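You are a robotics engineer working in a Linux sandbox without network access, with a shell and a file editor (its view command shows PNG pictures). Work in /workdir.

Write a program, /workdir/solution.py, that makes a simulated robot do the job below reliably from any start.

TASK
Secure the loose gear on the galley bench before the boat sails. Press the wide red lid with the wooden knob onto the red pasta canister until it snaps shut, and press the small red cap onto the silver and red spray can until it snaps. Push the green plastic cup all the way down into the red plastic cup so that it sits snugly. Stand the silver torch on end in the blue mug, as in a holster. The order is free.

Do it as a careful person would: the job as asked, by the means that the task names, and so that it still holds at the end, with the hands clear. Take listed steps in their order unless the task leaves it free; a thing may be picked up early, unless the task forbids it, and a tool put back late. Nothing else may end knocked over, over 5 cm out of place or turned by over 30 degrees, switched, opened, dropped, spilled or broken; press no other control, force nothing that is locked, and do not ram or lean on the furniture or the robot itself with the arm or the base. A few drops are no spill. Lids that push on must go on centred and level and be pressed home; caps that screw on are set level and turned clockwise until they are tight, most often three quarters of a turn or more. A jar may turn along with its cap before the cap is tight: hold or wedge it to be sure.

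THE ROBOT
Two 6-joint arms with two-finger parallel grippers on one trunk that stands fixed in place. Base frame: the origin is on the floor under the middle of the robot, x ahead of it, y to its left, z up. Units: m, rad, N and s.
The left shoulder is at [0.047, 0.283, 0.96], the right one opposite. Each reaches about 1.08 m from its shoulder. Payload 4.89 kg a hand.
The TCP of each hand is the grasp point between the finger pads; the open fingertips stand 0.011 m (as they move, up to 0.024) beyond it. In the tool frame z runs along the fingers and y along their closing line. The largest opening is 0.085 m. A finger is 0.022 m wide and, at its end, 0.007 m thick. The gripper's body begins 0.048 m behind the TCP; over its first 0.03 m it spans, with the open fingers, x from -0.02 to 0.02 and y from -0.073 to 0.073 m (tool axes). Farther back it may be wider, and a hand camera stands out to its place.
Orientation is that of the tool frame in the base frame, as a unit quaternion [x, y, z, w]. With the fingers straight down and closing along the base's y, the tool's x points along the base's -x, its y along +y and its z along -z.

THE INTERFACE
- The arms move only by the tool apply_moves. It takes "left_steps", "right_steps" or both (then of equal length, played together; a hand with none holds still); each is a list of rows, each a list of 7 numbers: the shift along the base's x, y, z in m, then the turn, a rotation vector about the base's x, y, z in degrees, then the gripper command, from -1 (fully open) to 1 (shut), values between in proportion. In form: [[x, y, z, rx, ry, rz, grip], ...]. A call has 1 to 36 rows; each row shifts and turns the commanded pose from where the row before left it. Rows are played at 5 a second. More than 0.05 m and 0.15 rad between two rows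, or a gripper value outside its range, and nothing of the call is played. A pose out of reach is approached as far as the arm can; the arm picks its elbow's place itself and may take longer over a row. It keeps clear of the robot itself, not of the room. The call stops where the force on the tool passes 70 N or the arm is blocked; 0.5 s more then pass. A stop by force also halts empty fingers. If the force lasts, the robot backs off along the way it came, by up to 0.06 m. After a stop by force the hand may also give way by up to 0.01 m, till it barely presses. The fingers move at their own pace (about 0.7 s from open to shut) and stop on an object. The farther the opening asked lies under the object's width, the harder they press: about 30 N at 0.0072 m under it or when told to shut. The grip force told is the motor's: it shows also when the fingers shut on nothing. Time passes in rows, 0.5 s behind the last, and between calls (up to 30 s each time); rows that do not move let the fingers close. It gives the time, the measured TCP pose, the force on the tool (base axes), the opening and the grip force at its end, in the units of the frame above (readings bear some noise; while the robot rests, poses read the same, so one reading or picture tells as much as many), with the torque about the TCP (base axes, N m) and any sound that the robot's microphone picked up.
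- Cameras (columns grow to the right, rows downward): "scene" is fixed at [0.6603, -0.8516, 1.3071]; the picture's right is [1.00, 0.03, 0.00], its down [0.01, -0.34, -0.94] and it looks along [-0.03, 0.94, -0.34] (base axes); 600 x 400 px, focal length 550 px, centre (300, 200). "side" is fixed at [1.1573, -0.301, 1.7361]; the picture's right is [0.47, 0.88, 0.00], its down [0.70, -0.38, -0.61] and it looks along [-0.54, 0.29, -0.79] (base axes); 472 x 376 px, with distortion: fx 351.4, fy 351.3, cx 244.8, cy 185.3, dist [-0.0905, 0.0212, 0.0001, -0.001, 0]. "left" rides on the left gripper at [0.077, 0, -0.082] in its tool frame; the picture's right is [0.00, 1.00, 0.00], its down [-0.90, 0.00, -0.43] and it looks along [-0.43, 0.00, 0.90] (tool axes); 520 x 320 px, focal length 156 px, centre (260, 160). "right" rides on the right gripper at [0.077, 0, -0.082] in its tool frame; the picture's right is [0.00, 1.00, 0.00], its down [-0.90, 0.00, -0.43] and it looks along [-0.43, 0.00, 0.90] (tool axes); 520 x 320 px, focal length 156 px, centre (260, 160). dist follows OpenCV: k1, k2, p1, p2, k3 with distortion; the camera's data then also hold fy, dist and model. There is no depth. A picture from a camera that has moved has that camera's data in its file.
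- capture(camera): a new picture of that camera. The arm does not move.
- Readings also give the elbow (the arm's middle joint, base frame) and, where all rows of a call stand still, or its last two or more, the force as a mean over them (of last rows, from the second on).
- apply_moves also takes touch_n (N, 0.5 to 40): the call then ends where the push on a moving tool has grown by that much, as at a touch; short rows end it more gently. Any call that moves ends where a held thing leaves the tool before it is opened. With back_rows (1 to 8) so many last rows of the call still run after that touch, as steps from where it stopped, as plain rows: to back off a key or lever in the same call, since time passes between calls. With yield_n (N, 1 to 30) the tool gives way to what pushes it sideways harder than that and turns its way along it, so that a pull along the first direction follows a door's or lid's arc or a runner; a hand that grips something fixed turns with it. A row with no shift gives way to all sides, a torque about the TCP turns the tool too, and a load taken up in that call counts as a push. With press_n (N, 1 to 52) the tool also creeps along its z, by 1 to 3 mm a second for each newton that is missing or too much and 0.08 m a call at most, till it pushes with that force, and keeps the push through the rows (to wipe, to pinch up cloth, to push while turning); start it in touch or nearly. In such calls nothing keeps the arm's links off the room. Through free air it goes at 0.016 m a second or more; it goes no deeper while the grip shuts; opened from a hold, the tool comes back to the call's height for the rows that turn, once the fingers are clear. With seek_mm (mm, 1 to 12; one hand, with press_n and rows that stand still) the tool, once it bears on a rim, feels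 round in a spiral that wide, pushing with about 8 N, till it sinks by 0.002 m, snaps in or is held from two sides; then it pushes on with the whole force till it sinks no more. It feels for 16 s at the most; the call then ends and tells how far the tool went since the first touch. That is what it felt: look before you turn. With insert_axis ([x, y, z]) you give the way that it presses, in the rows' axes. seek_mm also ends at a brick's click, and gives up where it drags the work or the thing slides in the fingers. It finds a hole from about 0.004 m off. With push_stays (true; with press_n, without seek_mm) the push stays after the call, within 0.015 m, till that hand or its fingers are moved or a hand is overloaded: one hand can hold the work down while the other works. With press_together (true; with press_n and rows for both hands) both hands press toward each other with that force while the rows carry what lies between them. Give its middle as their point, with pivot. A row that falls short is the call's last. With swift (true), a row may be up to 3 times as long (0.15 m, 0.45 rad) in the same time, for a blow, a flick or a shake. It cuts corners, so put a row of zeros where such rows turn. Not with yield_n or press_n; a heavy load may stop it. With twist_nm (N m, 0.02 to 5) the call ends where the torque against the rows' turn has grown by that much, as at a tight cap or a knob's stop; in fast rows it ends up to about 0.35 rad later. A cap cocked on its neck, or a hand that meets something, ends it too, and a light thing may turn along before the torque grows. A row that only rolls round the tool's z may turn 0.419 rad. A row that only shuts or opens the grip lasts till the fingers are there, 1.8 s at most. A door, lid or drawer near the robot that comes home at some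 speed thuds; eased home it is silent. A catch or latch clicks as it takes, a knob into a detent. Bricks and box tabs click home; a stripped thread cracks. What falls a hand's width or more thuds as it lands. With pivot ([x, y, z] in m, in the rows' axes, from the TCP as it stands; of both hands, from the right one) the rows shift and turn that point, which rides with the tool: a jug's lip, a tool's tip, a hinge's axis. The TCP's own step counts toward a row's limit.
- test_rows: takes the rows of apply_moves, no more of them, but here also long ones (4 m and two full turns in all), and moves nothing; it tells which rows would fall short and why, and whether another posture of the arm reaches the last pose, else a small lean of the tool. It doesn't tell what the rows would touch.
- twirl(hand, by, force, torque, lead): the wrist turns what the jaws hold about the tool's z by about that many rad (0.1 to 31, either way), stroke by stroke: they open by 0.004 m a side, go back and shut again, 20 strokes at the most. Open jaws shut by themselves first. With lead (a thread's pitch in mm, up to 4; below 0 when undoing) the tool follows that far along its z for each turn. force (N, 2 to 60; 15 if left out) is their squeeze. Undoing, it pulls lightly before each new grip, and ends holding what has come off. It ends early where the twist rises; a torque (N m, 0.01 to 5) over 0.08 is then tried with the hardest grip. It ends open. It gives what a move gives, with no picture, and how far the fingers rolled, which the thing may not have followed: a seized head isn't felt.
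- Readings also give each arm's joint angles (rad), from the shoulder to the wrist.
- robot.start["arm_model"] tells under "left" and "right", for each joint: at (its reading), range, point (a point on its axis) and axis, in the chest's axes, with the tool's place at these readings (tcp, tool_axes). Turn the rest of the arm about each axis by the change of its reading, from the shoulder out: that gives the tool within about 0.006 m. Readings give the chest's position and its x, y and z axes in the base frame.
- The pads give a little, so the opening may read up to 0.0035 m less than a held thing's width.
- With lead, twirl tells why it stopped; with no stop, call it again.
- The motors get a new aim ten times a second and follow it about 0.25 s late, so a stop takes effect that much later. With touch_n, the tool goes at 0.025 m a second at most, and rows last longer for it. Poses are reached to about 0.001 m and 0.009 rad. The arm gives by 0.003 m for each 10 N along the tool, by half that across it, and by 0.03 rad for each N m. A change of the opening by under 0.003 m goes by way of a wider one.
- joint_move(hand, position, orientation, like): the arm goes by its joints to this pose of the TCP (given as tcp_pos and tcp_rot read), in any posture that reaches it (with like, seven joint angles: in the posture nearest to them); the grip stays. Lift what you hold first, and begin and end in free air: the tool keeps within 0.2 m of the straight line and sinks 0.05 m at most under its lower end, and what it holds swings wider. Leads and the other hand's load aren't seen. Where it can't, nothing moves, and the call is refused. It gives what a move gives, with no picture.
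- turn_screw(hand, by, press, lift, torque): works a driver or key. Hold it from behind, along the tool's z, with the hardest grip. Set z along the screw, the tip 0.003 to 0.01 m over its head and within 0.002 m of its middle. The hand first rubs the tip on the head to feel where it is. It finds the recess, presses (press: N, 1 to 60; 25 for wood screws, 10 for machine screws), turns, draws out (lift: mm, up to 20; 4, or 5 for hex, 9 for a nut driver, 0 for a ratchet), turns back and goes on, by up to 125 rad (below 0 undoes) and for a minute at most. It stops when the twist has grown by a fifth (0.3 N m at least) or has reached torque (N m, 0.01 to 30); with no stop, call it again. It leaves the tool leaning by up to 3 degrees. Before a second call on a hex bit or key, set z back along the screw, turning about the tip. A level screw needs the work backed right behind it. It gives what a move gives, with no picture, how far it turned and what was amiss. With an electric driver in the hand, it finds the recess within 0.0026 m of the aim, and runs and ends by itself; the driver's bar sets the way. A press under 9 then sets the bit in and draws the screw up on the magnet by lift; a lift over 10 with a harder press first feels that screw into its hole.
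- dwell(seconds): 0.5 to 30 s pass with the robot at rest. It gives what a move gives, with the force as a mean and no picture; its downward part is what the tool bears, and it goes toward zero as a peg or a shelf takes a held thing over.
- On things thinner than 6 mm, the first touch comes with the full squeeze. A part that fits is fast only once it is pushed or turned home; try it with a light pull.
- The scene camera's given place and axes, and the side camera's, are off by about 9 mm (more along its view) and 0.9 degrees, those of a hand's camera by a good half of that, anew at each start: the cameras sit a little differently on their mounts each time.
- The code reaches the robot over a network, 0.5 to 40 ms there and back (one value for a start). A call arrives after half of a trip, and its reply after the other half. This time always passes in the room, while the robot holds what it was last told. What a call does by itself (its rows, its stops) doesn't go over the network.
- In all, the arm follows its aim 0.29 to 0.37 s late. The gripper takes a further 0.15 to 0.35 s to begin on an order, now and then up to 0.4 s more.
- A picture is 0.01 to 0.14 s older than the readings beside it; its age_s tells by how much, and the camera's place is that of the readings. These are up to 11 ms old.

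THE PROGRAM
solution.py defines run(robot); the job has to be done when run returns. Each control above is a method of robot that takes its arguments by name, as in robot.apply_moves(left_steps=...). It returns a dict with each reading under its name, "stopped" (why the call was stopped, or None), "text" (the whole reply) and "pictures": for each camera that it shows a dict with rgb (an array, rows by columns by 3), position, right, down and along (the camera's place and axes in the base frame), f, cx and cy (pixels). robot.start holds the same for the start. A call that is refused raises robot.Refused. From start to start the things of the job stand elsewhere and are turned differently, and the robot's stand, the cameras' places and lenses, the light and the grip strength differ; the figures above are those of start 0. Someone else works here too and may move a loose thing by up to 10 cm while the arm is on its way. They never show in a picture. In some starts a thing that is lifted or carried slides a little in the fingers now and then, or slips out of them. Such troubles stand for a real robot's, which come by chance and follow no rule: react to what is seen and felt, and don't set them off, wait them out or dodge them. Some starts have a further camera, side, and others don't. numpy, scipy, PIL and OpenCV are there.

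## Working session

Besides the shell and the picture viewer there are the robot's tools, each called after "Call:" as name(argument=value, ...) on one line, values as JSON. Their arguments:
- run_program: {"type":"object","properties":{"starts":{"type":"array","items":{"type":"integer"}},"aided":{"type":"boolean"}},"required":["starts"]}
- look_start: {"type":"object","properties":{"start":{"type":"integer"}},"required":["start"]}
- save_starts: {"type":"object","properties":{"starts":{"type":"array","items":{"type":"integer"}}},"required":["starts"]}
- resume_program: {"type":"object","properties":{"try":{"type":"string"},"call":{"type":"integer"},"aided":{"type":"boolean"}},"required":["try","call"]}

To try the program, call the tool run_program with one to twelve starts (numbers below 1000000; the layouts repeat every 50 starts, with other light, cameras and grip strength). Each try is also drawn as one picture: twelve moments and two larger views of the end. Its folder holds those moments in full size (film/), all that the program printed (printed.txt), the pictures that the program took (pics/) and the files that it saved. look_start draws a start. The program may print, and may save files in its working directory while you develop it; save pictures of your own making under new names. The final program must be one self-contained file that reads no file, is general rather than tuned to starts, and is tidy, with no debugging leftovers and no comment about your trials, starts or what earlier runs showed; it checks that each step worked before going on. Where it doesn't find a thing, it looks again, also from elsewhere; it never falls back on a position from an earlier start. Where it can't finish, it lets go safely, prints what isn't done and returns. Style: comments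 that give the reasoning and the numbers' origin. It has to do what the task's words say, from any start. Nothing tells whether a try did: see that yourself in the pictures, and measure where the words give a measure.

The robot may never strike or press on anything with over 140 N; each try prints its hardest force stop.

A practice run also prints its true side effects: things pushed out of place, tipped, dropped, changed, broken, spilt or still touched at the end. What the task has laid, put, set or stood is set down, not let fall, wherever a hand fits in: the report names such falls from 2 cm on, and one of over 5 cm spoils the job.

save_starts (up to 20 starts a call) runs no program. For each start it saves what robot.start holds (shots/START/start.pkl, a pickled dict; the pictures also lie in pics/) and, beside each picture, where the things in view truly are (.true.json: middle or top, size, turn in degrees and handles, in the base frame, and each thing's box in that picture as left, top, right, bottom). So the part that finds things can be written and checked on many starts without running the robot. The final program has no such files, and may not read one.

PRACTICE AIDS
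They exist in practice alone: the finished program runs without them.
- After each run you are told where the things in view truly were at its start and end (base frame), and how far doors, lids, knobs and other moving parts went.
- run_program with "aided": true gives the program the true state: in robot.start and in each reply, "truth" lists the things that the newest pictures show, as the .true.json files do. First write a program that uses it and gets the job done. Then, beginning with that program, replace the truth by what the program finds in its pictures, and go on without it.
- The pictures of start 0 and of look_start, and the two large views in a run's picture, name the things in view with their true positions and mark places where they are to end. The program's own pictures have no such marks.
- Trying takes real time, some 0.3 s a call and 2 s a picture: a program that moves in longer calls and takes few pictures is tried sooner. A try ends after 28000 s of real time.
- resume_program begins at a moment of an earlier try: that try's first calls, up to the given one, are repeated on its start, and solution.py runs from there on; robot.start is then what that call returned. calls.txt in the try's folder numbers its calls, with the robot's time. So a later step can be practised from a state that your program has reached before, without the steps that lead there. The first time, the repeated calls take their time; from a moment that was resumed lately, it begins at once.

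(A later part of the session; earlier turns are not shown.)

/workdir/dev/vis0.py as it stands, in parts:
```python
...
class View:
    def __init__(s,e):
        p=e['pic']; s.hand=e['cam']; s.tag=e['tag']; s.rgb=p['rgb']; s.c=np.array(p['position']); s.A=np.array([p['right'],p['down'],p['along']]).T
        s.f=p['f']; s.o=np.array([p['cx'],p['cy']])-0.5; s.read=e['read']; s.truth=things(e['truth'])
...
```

View /workdir/v/c.png

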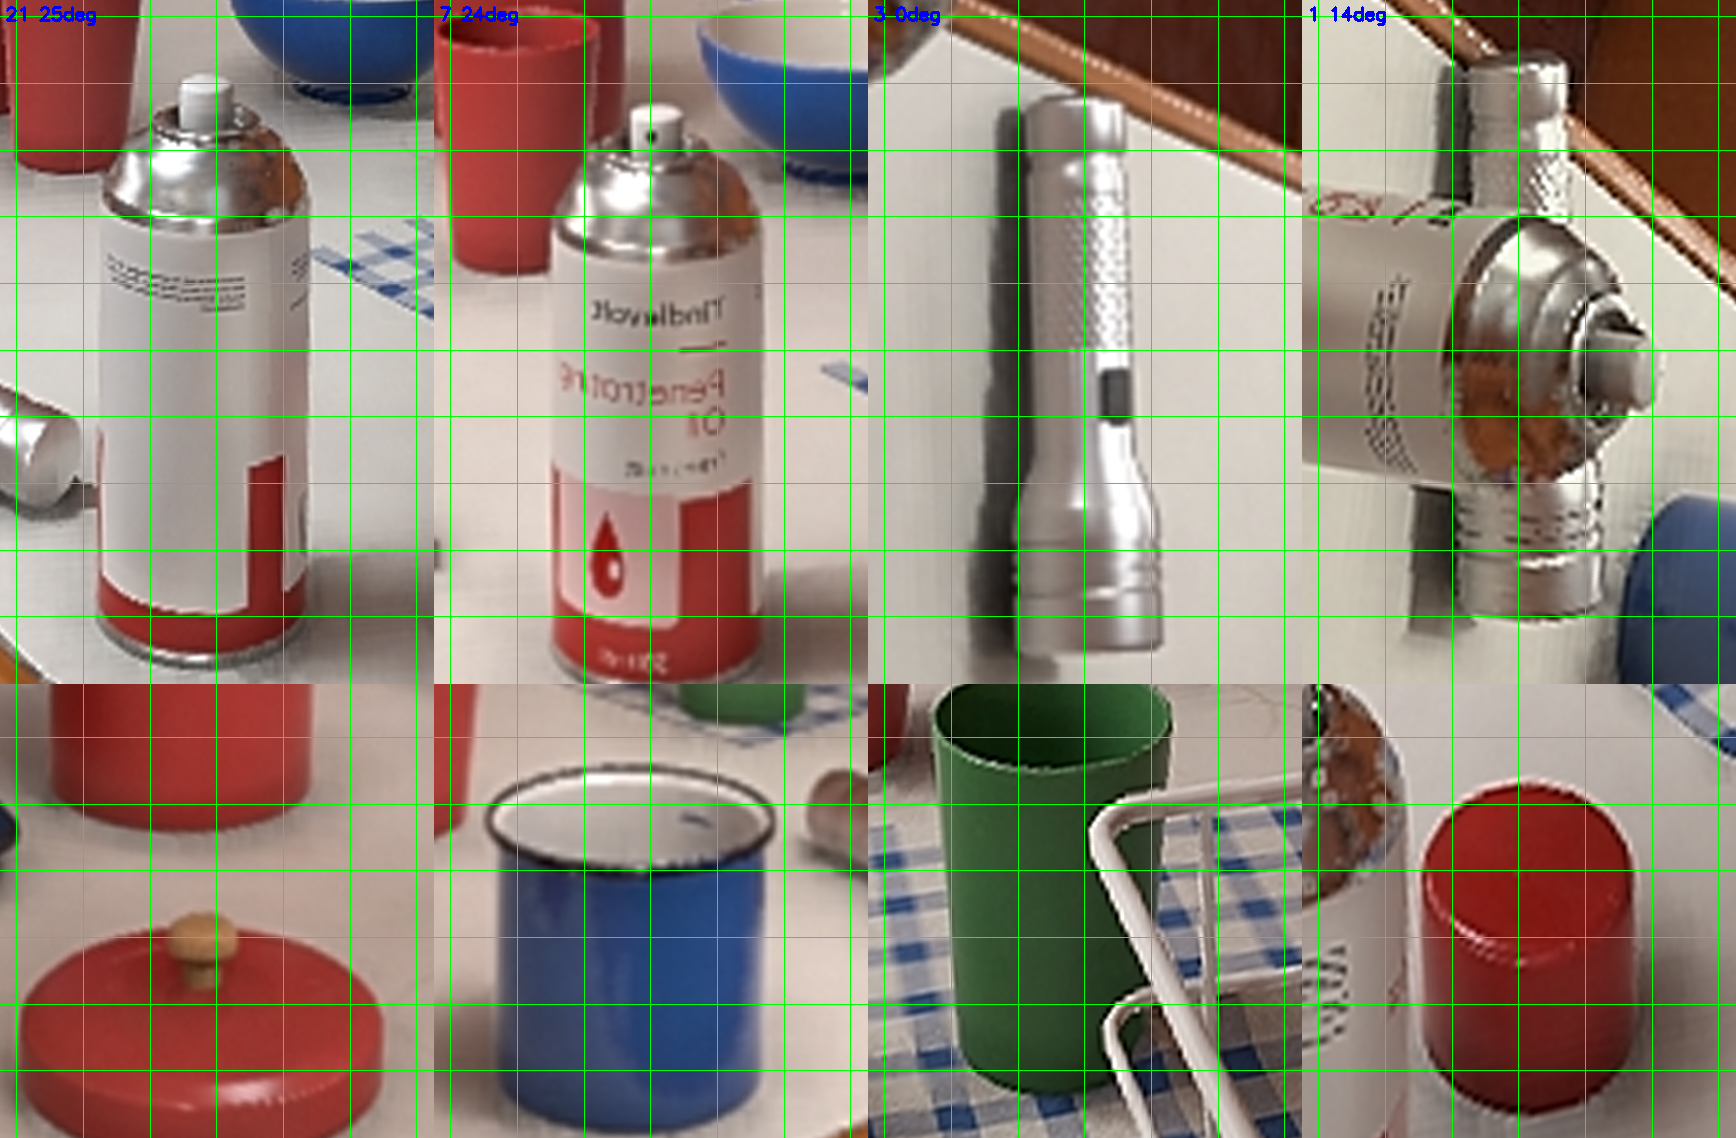

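```bash
cd /workdir; cat > src/00_head.py <<'E'
"""Secure the loose gear on the galley bench: two snap lids, two cups and a torch.

Every thing of the job is a solid of revolution of known profile.  The hand
cameras find the things by their outlines, and the same outlines calibrate the
cameras' mounts.  Each step then chooses a hand and a grasp that reach and keep
clear, looks again on the way in, measures the thing in the fingers, sets it
down by touch and presses it home.

Units are m, rad and N; places are in the base frame.
"""
from dataclasses import dataclass
from itertools import combinations, product

import cv2
import numpy as np
from scipy import ndimage
from scipy.spatial.transform import Rotation

BENCH = 0.86                      # height of the bench top
UP = np.array([0.0, 0.0, 1.0])
HANDS = ("left", "right")


def unit(v):
    return v / np.maximum(np.linalg.norm(v, axis=-1, keepdims=True), 1e-9)


def dot(a, b):
    return np.sum(a * b, axis=-1)


def ramp(x, low, high):
    """0 below low, 1 above high and linear between."""
    return np.clip((x - low) / (high - low), 0.0, 1.0)


def turn(rotation_vector):
    return Rotation.from_rotvec(rotation_vector).as_matrix()


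def level(angle):
    """The horizontal direction at this angle from the base's x."""
    angle = np.asarray(angle, float)
    return np.stack([np.cos(angle), np.sin(angle), np.zeros_like(angle)], axis=-1)


def bearing(v):
    return np.arctan2(v[1], v[0])


E
cat > src/10_things.py <<'E'
# ---------------------------------------------------------------- the things

class Kind:
    """A solid of revolution.  The profile lists (height, radius) in mm from its foot.

    creases are the profile's corners that show as a line whenever they face the camera.
    """

    def __init__(self, name, colour, profile, creases=(), hollow_colour=True):
        self.name, self.colour, self.creases = name, colour, creases
        self.same_inside = hollow_colour
        self.z, self.r = np.array(profile, float).T / 1000
        self.height, self.radius = self.z[-1], self.r.max()
        # Outward normals (axial, radial) of the foot, each band of the wall and the top.
        walls = unit(np.c_[-np.diff(self.r), np.diff(self.z)])
        self.normals = np.vstack([[-1, 0], walls, [1, 0]])


CANISTER = Kind("pasta canister", "red", [(0, 52.5), (135, 53)], creases=(1,), hollow_colour=False)
LID = Kind("canister lid", "red", [(0, 55.5), (13, 55.5), (18, 51), (26, 5), (32, 5),
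                                    (35, 9.5), (39, 10.5), (43, 7)])
CAN = Kind("spray can", None, [(0, 32), (124, 32), (137, 27), (146, 16), (150, 16),
                               (150.1, 8), (162, 7.5)], creases=(1, 4))
CAP = Kind("spray can cap", "red", [(0, 33), (42, 32.5), (46, 29)])
RED_CUP = Kind("red cup", "red", [(0, 25), (5, 27.5), (100, 36.3)], creases=(2,))
GREEN_CUP = Kind("green cup", "green", [(0, 25), (5, 27.5), (100, 36.3)], creases=(2,))
MUG = Kind("blue mug", "blue", [(0, 37), (6, 40), (78, 42.5)], creases=(2,), hollow_colour=False)
TORCH = Kind("torch", None, [(0, 22), (40, 22), (62, 15), (167, 15)])


@dataclass
class Thing:
    kind: Kind
    foot: np.ndarray      # middle of the foot (of the torch: of its lens)
    axis: np.ndarray      # unit vector from the foot to the top

    def at(self, height):
        return self.foot + height * self.axis

    @property
    def middle(self):
        return self.at(self.kind.height / 2)

    @property
    def upright(self):
        return self.axis[2] > 0.9

    def moved(self, rotation, shift):
        """The same thing after x -> rotation @ x + shift."""
        return Thing(self.kind, rotation @ self.foot + shift, rotation @ self.axis)

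    def distance(self, points):
        """Distance of points from the surface, negative inside; hollows count as solid."""
        offset = points - self.foot
        z = offset @ self.axis
        radial = np.sqrt(np.maximum(dot(offset, offset) - z * z, 0.0))
        beside = radial - np.interp(z, self.kind.z, self.kind.r)
        beyond = np.maximum(-z, z - self.kind.height)
        outside = np.hypot(np.maximum(beside, 0), np.maximum(beyond, 0))
        return outside + np.minimum(np.maximum(beside, beyond), 0)


def resting(kind, places, yaws=None):
    """Feet and axes of things with their middles over these places: upright, or lying along yaws."""
    middles = np.c_[places, np.full(len(places), BENCH)]
    if yaws is None:
        return middles, np.tile(UP, (len(places), 1))
    # A lying thing rests on the line that touches its profile on both sides of its middle.
    slopes = np.linspace(-0.15, 0.15, 61)
    heights = np.max(kind.r - slopes[:, None] * (kind.z - kind.height / 2), axis=1)
    axes = unit(level(yaws) + slopes[heights.argmin()] * UP)
    return middles + heights.min() * UP - kind.height / 2 * axes, axes


def outline(kind, feet, axes, eye, gap):
    """The outlines that an eye sees of many placements of a kind, a point about every gap.

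    Gives, for each placement and point: the point, the outward normal of the plane
    through the eye and the outline there, whether the point lies on the outline at
    all, and whether the surface just inside of it is the outer wall (or a closed top).
    """
    to_eye = eye - feet
    above = dot(to_eye, axes)[:, None]
    e1 = to_eye - above * axes
    away = np.maximum(np.linalg.norm(e1, axis=1), 1e-6)[:, None]
    e1 = e1 / away
    e2 = np.cross(axes, e1)
    parts = []

    def add(z, r, phi, tangent, shown, wall):
        """tangent is (axial, radial, round); it runs counterclockwise as the eye sees it."""
        parts.append(np.broadcast_arrays(z, r, phi, *tangent, shown, wall))

    # A corner of the profile is on the outline where only one of its two faces is seen.
    for i, (z, r) in enumerate(zip(kind.z, kind.r)):
        lower, upper = kind.normals[i], kind.normals[i + 1]
        if lower[1] * upper[0] - lower[0] * upper[1] < 0:
            continue                                     # a groove hides behind its faces
        count = max(8, int(2 * np.pi * r / gap))
        phi = (np.arange(count) + 0.5) * 2 * np.pi / count
        sees_lower, sees_upper = (n[1] * (away * np.cos(phi) - r) + n[0] * (above - z) > 0
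                                  for n in (lower, upper))
        shown = (sees_lower != sees_upper) | (sees_lower & (i in kind.creases))
        add(z, r, phi, (0.0, 0.0, np.where(sees_lower, -1.0, 1.0)), shown,
            sees_lower | (i < len(kind.z) - 1) | kind.same_inside)
    # A band of the wall is on the outline along the two lines where the sight grazes it.
    for i, (nz, nr) in enumerate(kind.normals[1:-1]):
        dz, dr = kind.z[i + 1] - kind.z[i], kind.r[i + 1] - kind.r[i]
        count = int(round(dz / gap))
        share = (np.arange(count) + 0.5) / max(count, 1)
        cosine = (kind.r[i] - nz * (above - kind.z[i]) / nr) / away
        for side in (1, -1):
            add(kind.z[i] + share * dz, kind.r[i] + share * dr, side * np.arccos(np.clip(cosine, -1, 1)),
                (side * dz, side * dr, 0.0), np.abs(cosine) < 1, True)
    z, r, phi, axial, radial, around, shown, wall = (np.concatenate(p, axis=1) for p in zip(*parts))
    which = np.nonzero(shown)[0]
    z, r, phi, axial, radial, around = (a[shown][:, None] for a in (z, r, phi, axial, radial, around))
    axis, e1, e2 = axes[which], e1[which], e2[which]
    outward = np.cos(phi) * e1 + np.sin(phi) * e2
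    points = feet[which] + z * axis + r * outward
    tangents = axial * axis + radial * outward + around * (np.cos(phi) * e2 - np.sin(phi) * e1)
    return which, points, np.cross(points - eye, tangents), wall[shown]


E
cat > src/20_vision.py <<'E'
# ---------------------------------------------------------------- pictures

def finger_reach(opening):
    """How far the fingertips stand beyond the TCP: 0.011 m wide open, 0.024 m shut."""
    return 0.024 - 0.013 * (opening / 0.085) ** 2.5


class Mount:
    """How far a hand camera truly sits from where it is said to, in its own axes."""

    def __init__(self):
        self.error = np.zeros(6)       # shift, rotation vector


class View:
    """A picture of a hand camera, with what the searches need of it."""

    def __init__(self, picture, mount, tcp, tool, opening):
        self.mount, self.tcp, self.tool = mount, tcp, tool
        self.told_eye = np.array(picture["position"], float)
        self.told_axes = np.array([picture[k] for k in ("right", "down", "along")], float).T
        self.focal = picture["f"]
        self.centre = np.array([picture["cx"], picture["cy"]]) - 0.5   # pixels count from their middles

        # The bench is the bright, nearly grey part of any picture: it sets white.
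        rgb = picture["rgb"].astype(np.float32)
        grey = rgb[(rgb.min(axis=2) > 0.7 * rgb.max(axis=2)) & (rgb.max(axis=2) > 90)]
        red, green, blue = cv2.split(rgb / (np.median(grey, axis=0) if len(grey) > 500 else 200.0))
        self.tones = cv2.merge([(red + green + blue) / 3, red - green, blue - green])
        value = np.maximum(np.maximum(red, green), blue) + 0.05
        self.colours = {
            # Varnished wood is as far from grey as the red things, but has more green than blue.
            "red": ramp((red - green) / value, 0.15, 0.4) * ramp((blue - green) / value, -0.22, -0.1),
            "green": ramp((green - np.maximum(red, blue)) / value, 0.05, 0.2),
            "blue": ramp((blue - red) / value, 0.1, 0.3),
            None: ramp(np.abs(red - blue) / value + np.abs(red - green) / value, 0.8, 0.4),
        }
        self.clear = self.without_hand(opening)

    @property
    def eye(self):
        return self.told_eye + self.told_axes @ self.mount.error[:3]

    @property
    def axes(self):
        return self.told_axes @ turn(self.mount.error[3:])

    def project(self, points):
        local = (points - self.eye) @ self.axes
        return self.focal * local[..., :2] / np.maximum(local[..., 2:], 1e-3) + self.centre

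    def without_hand(self, opening):
        """1 where the picture shows the room, 0 on the own fingers and on the border."""
        half, tip = opening / 2, finger_reach(opening)
        # Each part is the hull of rectangles (half width in x, y from, y to, z) in the tool frame.
        pad = [(0.012, half, half + 0.008, tip), (0.014, half, half + 0.016, tip - 0.038)]
        links = [(0.019, half - 0.004, half + 0.022, tip - 0.038), (0.02, 0.006, 0.075, -0.085)]
        palm = [(0.021, 0.0, 0.03, -0.068), (0.038, 0.0, 0.038, -0.085)]
        clear = np.zeros(self.tones.shape[:2], np.uint8)
        clear[3:-3, 3:-3] = 1
        for part, side in product((pad, links, palm), (1, -1)):
            corners = np.array([(x, side * y, z) for w, y0, y1, z in part for x in (-w, w) for y in (y0, y1)])
            pixels = self.project(self.tcp + corners @ self.tool.T)
            cv2.fillConvexPoly(clear, cv2.convexHull(np.clip(pixels, -3000, 3000).astype(np.int32)), 0)
        return cv2.erode(clear, np.ones((5, 5), np.uint8))

    def trace(self, kind, feet, axes, gap):
        """The outlines as this picture shows them: placement, point, pixel, outward pixel direction, wall."""
        which, points, normals, wall = outline(kind, feet, axes, self.eye, gap)
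        pixels = self.project(points)
        seen = pick(self.clear, pixels) > 0
        return which[seen], points[seen], pixels[seen], unit(normals[seen] @ self.axes[:, :2]), wall[seen]


def pick(image, pixels):
    """The nearest pixels' values; beyond the picture, those of its border."""
    column = np.clip(pixels[..., 0] + 0.5, 0, image.shape[1] - 1).astype(int)
    row = np.clip(pixels[..., 1] + 0.5, 0, image.shape[0] - 1).astype(int)
    return image[row, column]


def sample(image, pixels):
    """Values between the pixels, for a 2D array of places."""
    return cv2.remap(image, pixels.astype(np.float32), None, cv2.INTER_CUBIC, borderMode=cv2.BORDER_REPLICATE)


def likeness(kind, feet, axes, views, slack):
    """For each placement, how well the pictures show the kind there, from 0 to 1.

    slack is how many pixels the outline may be off.  A coloured thing has its colour inside
    the outline and not outside.  A silver one is told by tones that change across the
    outline more than along it, which the checked cloth and the wire rack do not give.
    """
    total, count = np.zeros(len(feet)), np.zeros(len(feet))
    for view in views:
        which, _, pixels, out, wall = view.trace(kind, feet, axes, gap=0.014)
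        colour = cv2.GaussianBlur(view.colours[kind.colour], (0, 0), slack / 2)
        inside = pick(colour, pixels - slack * out)
        if kind.colour:
            score, weight = inside - pick(colour, pixels + slack * out), wall
        else:
            tones = cv2.GaussianBlur(view.tones, (0, 0), slack / 2)
            across, along = (ramp(np.linalg.norm(pick(tones, pixels + d) - pick(tones, pixels - d), axis=1), 0, 0.2)
                             for d in (slack * out, slack * out[:, ::-1] * [1, -1]))
            score, weight = (across - along) * (0.5 + 0.5 * inside), np.ones(len(which))
        total += np.bincount(which, score * weight, len(feet))
        count += np.bincount(which, weight, len(feet))
    # Placements that the pictures show little of can't be sure.
    return total / np.maximum(count, 0.5 * np.percentile(count, 90) + 1)


def edges(view, thing, others, reach):
    """Looks for the thing's edge within reach pixels of each outline point that nothing hides.

    Gives the points, their outward pixel directions, how far out the edge lies and how sure it is.
    """
    _, points, pixels, out, _ = view.trace(thing.kind, thing.foot[None], thing.axis[None], gap=0.003)
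    rays = points[:, None] + np.linspace(0.02, 0.9, 30)[:, None] * (view.eye - points)[:, None]
    free = np.ones(len(points), bool)
    for other in others:
        if other.kind is not thing.kind:
            free &= other.distance(rays).min(axis=1, initial=1.0) > 0.002
    points, pixels, out = points[free], pixels[free], out[free]
    if not len(points):
        return points, out, np.zeros(0), np.zeros(0)
    step = 0.25
    offsets = np.arange(-reach - 2, reach + 2 + step, step)
    tones = sample(view.tones, pixels[:, None] + offsets[:, None] * out[:, None])
    # Shadows and gloss shift a coloured thing's brightness edge, but not its colour edge.
    weights = [0.35 if thing.kind.colour else 1.0, 1.0, 1.0]
    slope = np.linalg.norm(ndimage.gaussian_filter1d(tones, 0.6 / step, axis=1, order=1) * weights, axis=2) / step
    peaks = (slope > np.roll(slope, 1, axis=1)) & (slope >= np.roll(slope, -1, axis=1)) & (np.abs(offsets) <= reach)
    merit = peaks * slope * np.exp(-0.5 * (offsets / reach) ** 2)
    rows, best = np.arange(len(points)), np.clip(merit.argmax(axis=1), 1, len(offsets) - 2)
    before, top, after = (slope[rows, best + k] for k in (-1, 0, 1))
    vertex = np.clip(0.5 * (before - after) / np.minimum(before - 2 * top + after, -1e-9), -1, 1)
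    return points, out, offsets[best] + step * vertex, ramp(merit[rows, best], 0.01, 0.05)


def fit(things, views, others=(), spread=None, mounts=(), reaches=(5, 3, 2, 2, 2)):
    """Moves the things, and the given camera mounts, till the outlines lie on the pictures' edges.

    spread is how far a thing may be from its given pose (three shifts, three turns); by
    default it keeps its height and lean, as on the bench.  Gives each thing's support: the
    share of its outline that then has an edge within a pixel.
    """
    spread = [0.05, 0.05, 0, 0, 0, 0.5] if spread is None else spread
    mount_spread = [0.005] * 3 + [0.008] * 3           # as told: about 5 mm and half a degree
    scale = np.array(list(spread) * len(things) + mount_spread * len(mounts))
    gone = np.concatenate([np.zeros(6 * len(things))] + [m.error / mount_spread for m in mounts])
    for reach in reaches:
        slopes, misses, weights, owners = [], [], [], []
        for view, (k, thing) in product(views, enumerate(things)):
            points, out, miss, sure = edges(view, thing, [*things, *others], reach)
            # How the outline moves along its normal, in pixels, as the point moves in space.
            axes, rays = view.axes, points - view.eye
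            local = rays @ axes
            push = view.focal / local[:, 2:] * np.c_[out, -dot(out, local[:, :2]) / local[:, 2]] @ axes.T
            slope = np.zeros((len(points), len(scale)))
            slope[:, 6 * k:6 * k + 6] = np.c_[push, np.cross(points - thing.middle, push)]
            if view.mount in mounts:
                m = 6 * (len(things) + mounts.index(view.mount))
                slope[:, m:m + 6] = -np.c_[push @ axes, np.cross(rays, push) @ axes]
            slopes.append(slope * scale), misses.append(miss), weights.append(sure), owners.append([k] * len(miss))
        slope, miss, sure, owner = (np.concatenate(a) for a in (slopes, misses, weights, owners))
        step = np.zeros(len(scale))
        for width in reach * np.array([1.0, 0.5, 0.3, 0.25]):      # Cauchy weights, ever narrower
            weighted = slope.T * sure / (1 + ((miss - slope @ step) / width) ** 2)
            step = np.linalg.solve(weighted @ slope + np.eye(len(scale)), weighted @ miss - gone)
        gone += step
        changes = (step * scale).reshape(-1, 6)
        for thing, change in zip(things, changes):
            middle = thing.middle + change[:3]
            thing.axis = turn(change[3:]) @ thing.axis
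            thing.foot = middle - thing.kind.height / 2 * thing.axis
        for mount, change in zip(mounts, changes[len(things):]):
            mount.error += change
    good = sure * (np.abs(miss - slope @ step) < 1.0)
    return [good[owner == k].sum() / max(np.sum(owner == k), 25) for k in range(len(things))]


def search(kind, views, low, high, others=(), lying=False, slack=2.0):
    """The likeliest placements of a kind between two corners of the bench, best first, with their likeness."""
    xs, ys = (np.arange(a, b, 0.008) for a, b in zip(low, high))
    places = np.stack(np.meshgrid(xs, ys), axis=-1).reshape(-1, 2)
    middles = np.c_[places, np.full(len(places), BENCH + min(kind.radius, kind.height / 2))]
    possible = np.ones(len(places), bool)
    for other in others:
        if other.kind is not kind:
            possible &= other.distance(middles) > 0.01
    yaws = None
    if lying:
        # Trying every yaw is dear, so skip what most pictures show as bare bench or another colour.
        filled = [pick(view.colours[kind.colour] * (1 - bare(view)), view.project(middles)) for view in views]
        possible &= np.mean(filled, axis=0) > 0.3
        yaws = np.tile(np.radians(np.arange(0, 360, 7.5)), possible.sum())
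    places = np.repeat(places[possible], 48 if lying else 1, axis=0)
    feet, axes = resting(kind, places, yaws)
    batches = [slice(i, i + 40000) for i in range(0, len(feet), 40000)]
    scores = np.concatenate([likeness(kind, feet[b], axes[b], views, slack) for b in batches] + [[]])
    found = []
    while len(found) < 3 and scores.max(initial=0) > 0:
        best = scores.argmax()
        found.append((Thing(kind, feet[best], axes[best]), scores[best]))
        scores[(np.linalg.norm(places - places[best], axis=1) < 0.03) & (axes @ axes[best] > 0)] = 0
    return found


def bare(view):
    """1 where the picture is bright, grey and smooth like the empty bench."""
    brightness = view.tones[..., 0]
    spread = cv2.morphologyEx(cv2.GaussianBlur(brightness, (0, 0), 0.8), cv2.MORPH_GRADIENT, np.ones((5, 5)))
    plain = np.abs(view.tones[..., 1:]).max(axis=2) < 0.1
    return (plain & (brightness > 0.55) & (spread < 0.08)).astype(np.float32)


E
cat > dev/ev.py <<'E'
import sys,glob,pickle,time,numpy as np
exec(''.join(open(f).read() for f in sorted(glob.glob('/workdir/src/*.py'))))
np.set_printoptions(precision=2,suppress=True,linewidth=200)
sys.path.insert(0,'/workdir/dev'); import vis0
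K=dict(green=GREEN_CUP,canister=CANISTER,lid=LID,mug=MUG,red=RED_CUP,cap=CAP,can=CAN,torch=TORCH)
def load(d):
    V0,T=vis0.load(d); L=pickle.load(open(d+'/log.pkl','rb')); M={h:Mount() for h in HANDS}
    def mk(e):
        h=e['cam'];r=e['read']; v=View(e['pic'],M[h],np.array(r[h+'_tcp_pos']),Rotation.from_quat(r[h+'_tcp_rot']).as_matrix(),r[h+'_gripper_width']); v.tag=e['tag']; v.hand=h; v.rgb=e['pic']['rgb']; v.opening=r[h+'_gripper_width']; return v
    TT={}
    for k,p in T.items():
        f,a=resting(K[k],p[None,:2],np.array([p[2]+np.pi]) if k=='torch' else None); TT[k]=Thing(K[k],f[0],a[0])
    return [mk(e) for e in L],TT,M
def draw(v,things,sc=2):
    im=v.rgb[:,:,::-1].copy(); im[v.clear==0,0]=150
    im=cv2.resize(im,None,fx=sc,fy=sc,interpolation=cv2.INTER_CUBIC)
    for t in things:
        _,P,uv,out,wall=v.trace(t.kind,t.foot[None],t.axis[None],0.005)
        for u,o,w in zip(uv,out,wall):
            a=(u+.5)*sc-.5; cv2.line(im,tuple(np.round(a).astype(int)),tuple(np.round(a+3*o).astype(int)),(0,255,0) if w else (0,255,255),1)
    return im
E
cat > /tmp/t1.py <<'E'
exec(open('/workdir/dev/ev.py').read())
for d in sorted(glob.glob('runs/009*')):
    V,T,M=load(d); S=[v for v in V if v.tag=='survey']; found={}
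    print(d)
    for k in K:
        if k=='can':
            t=time.time(); sup=fit(list(found.values()),S,mounts=list(M.values()),reaches=(8,6,4,3,2,2,2)); print('  calib',np.array(sup),[m.error*1000 for m in M.values()],'%.1fs'%(time.time()-t))
            print('  ',{k:((found[k].middle-T[k].middle)[:2]*1000) for k in found if k in T})
            for v in V: v.clear=v.without_hand(v.opening)
        t=time.time(); c=search(K[k],S,(0.42,-0.56),(1.12,0.66),found.values(),lying=k=='torch',slack=3 if K[k].colour else 2)
        found[k]=c[0][0]
        print('  ',k,[((t.middle-T[k].middle)[:2]*1000 if k in T else t.middle,round(s,2)) for t,s in c],'%.1fs'%(time.time()-t))
cv2.imwrite('v/c.png',np.vstack([np.hstack([draw(v,found.values(),1.7) for v in S[i:i+2]]) for i in(2,6)]))
E
python3 /tmp/t1.py 2>&1 | sed 's/array//g; s/np.float64//g'
```

```text
Still running in the background as job /tmp/bash_jobs.1000/5e1be08d0940 (pid 1952).
```

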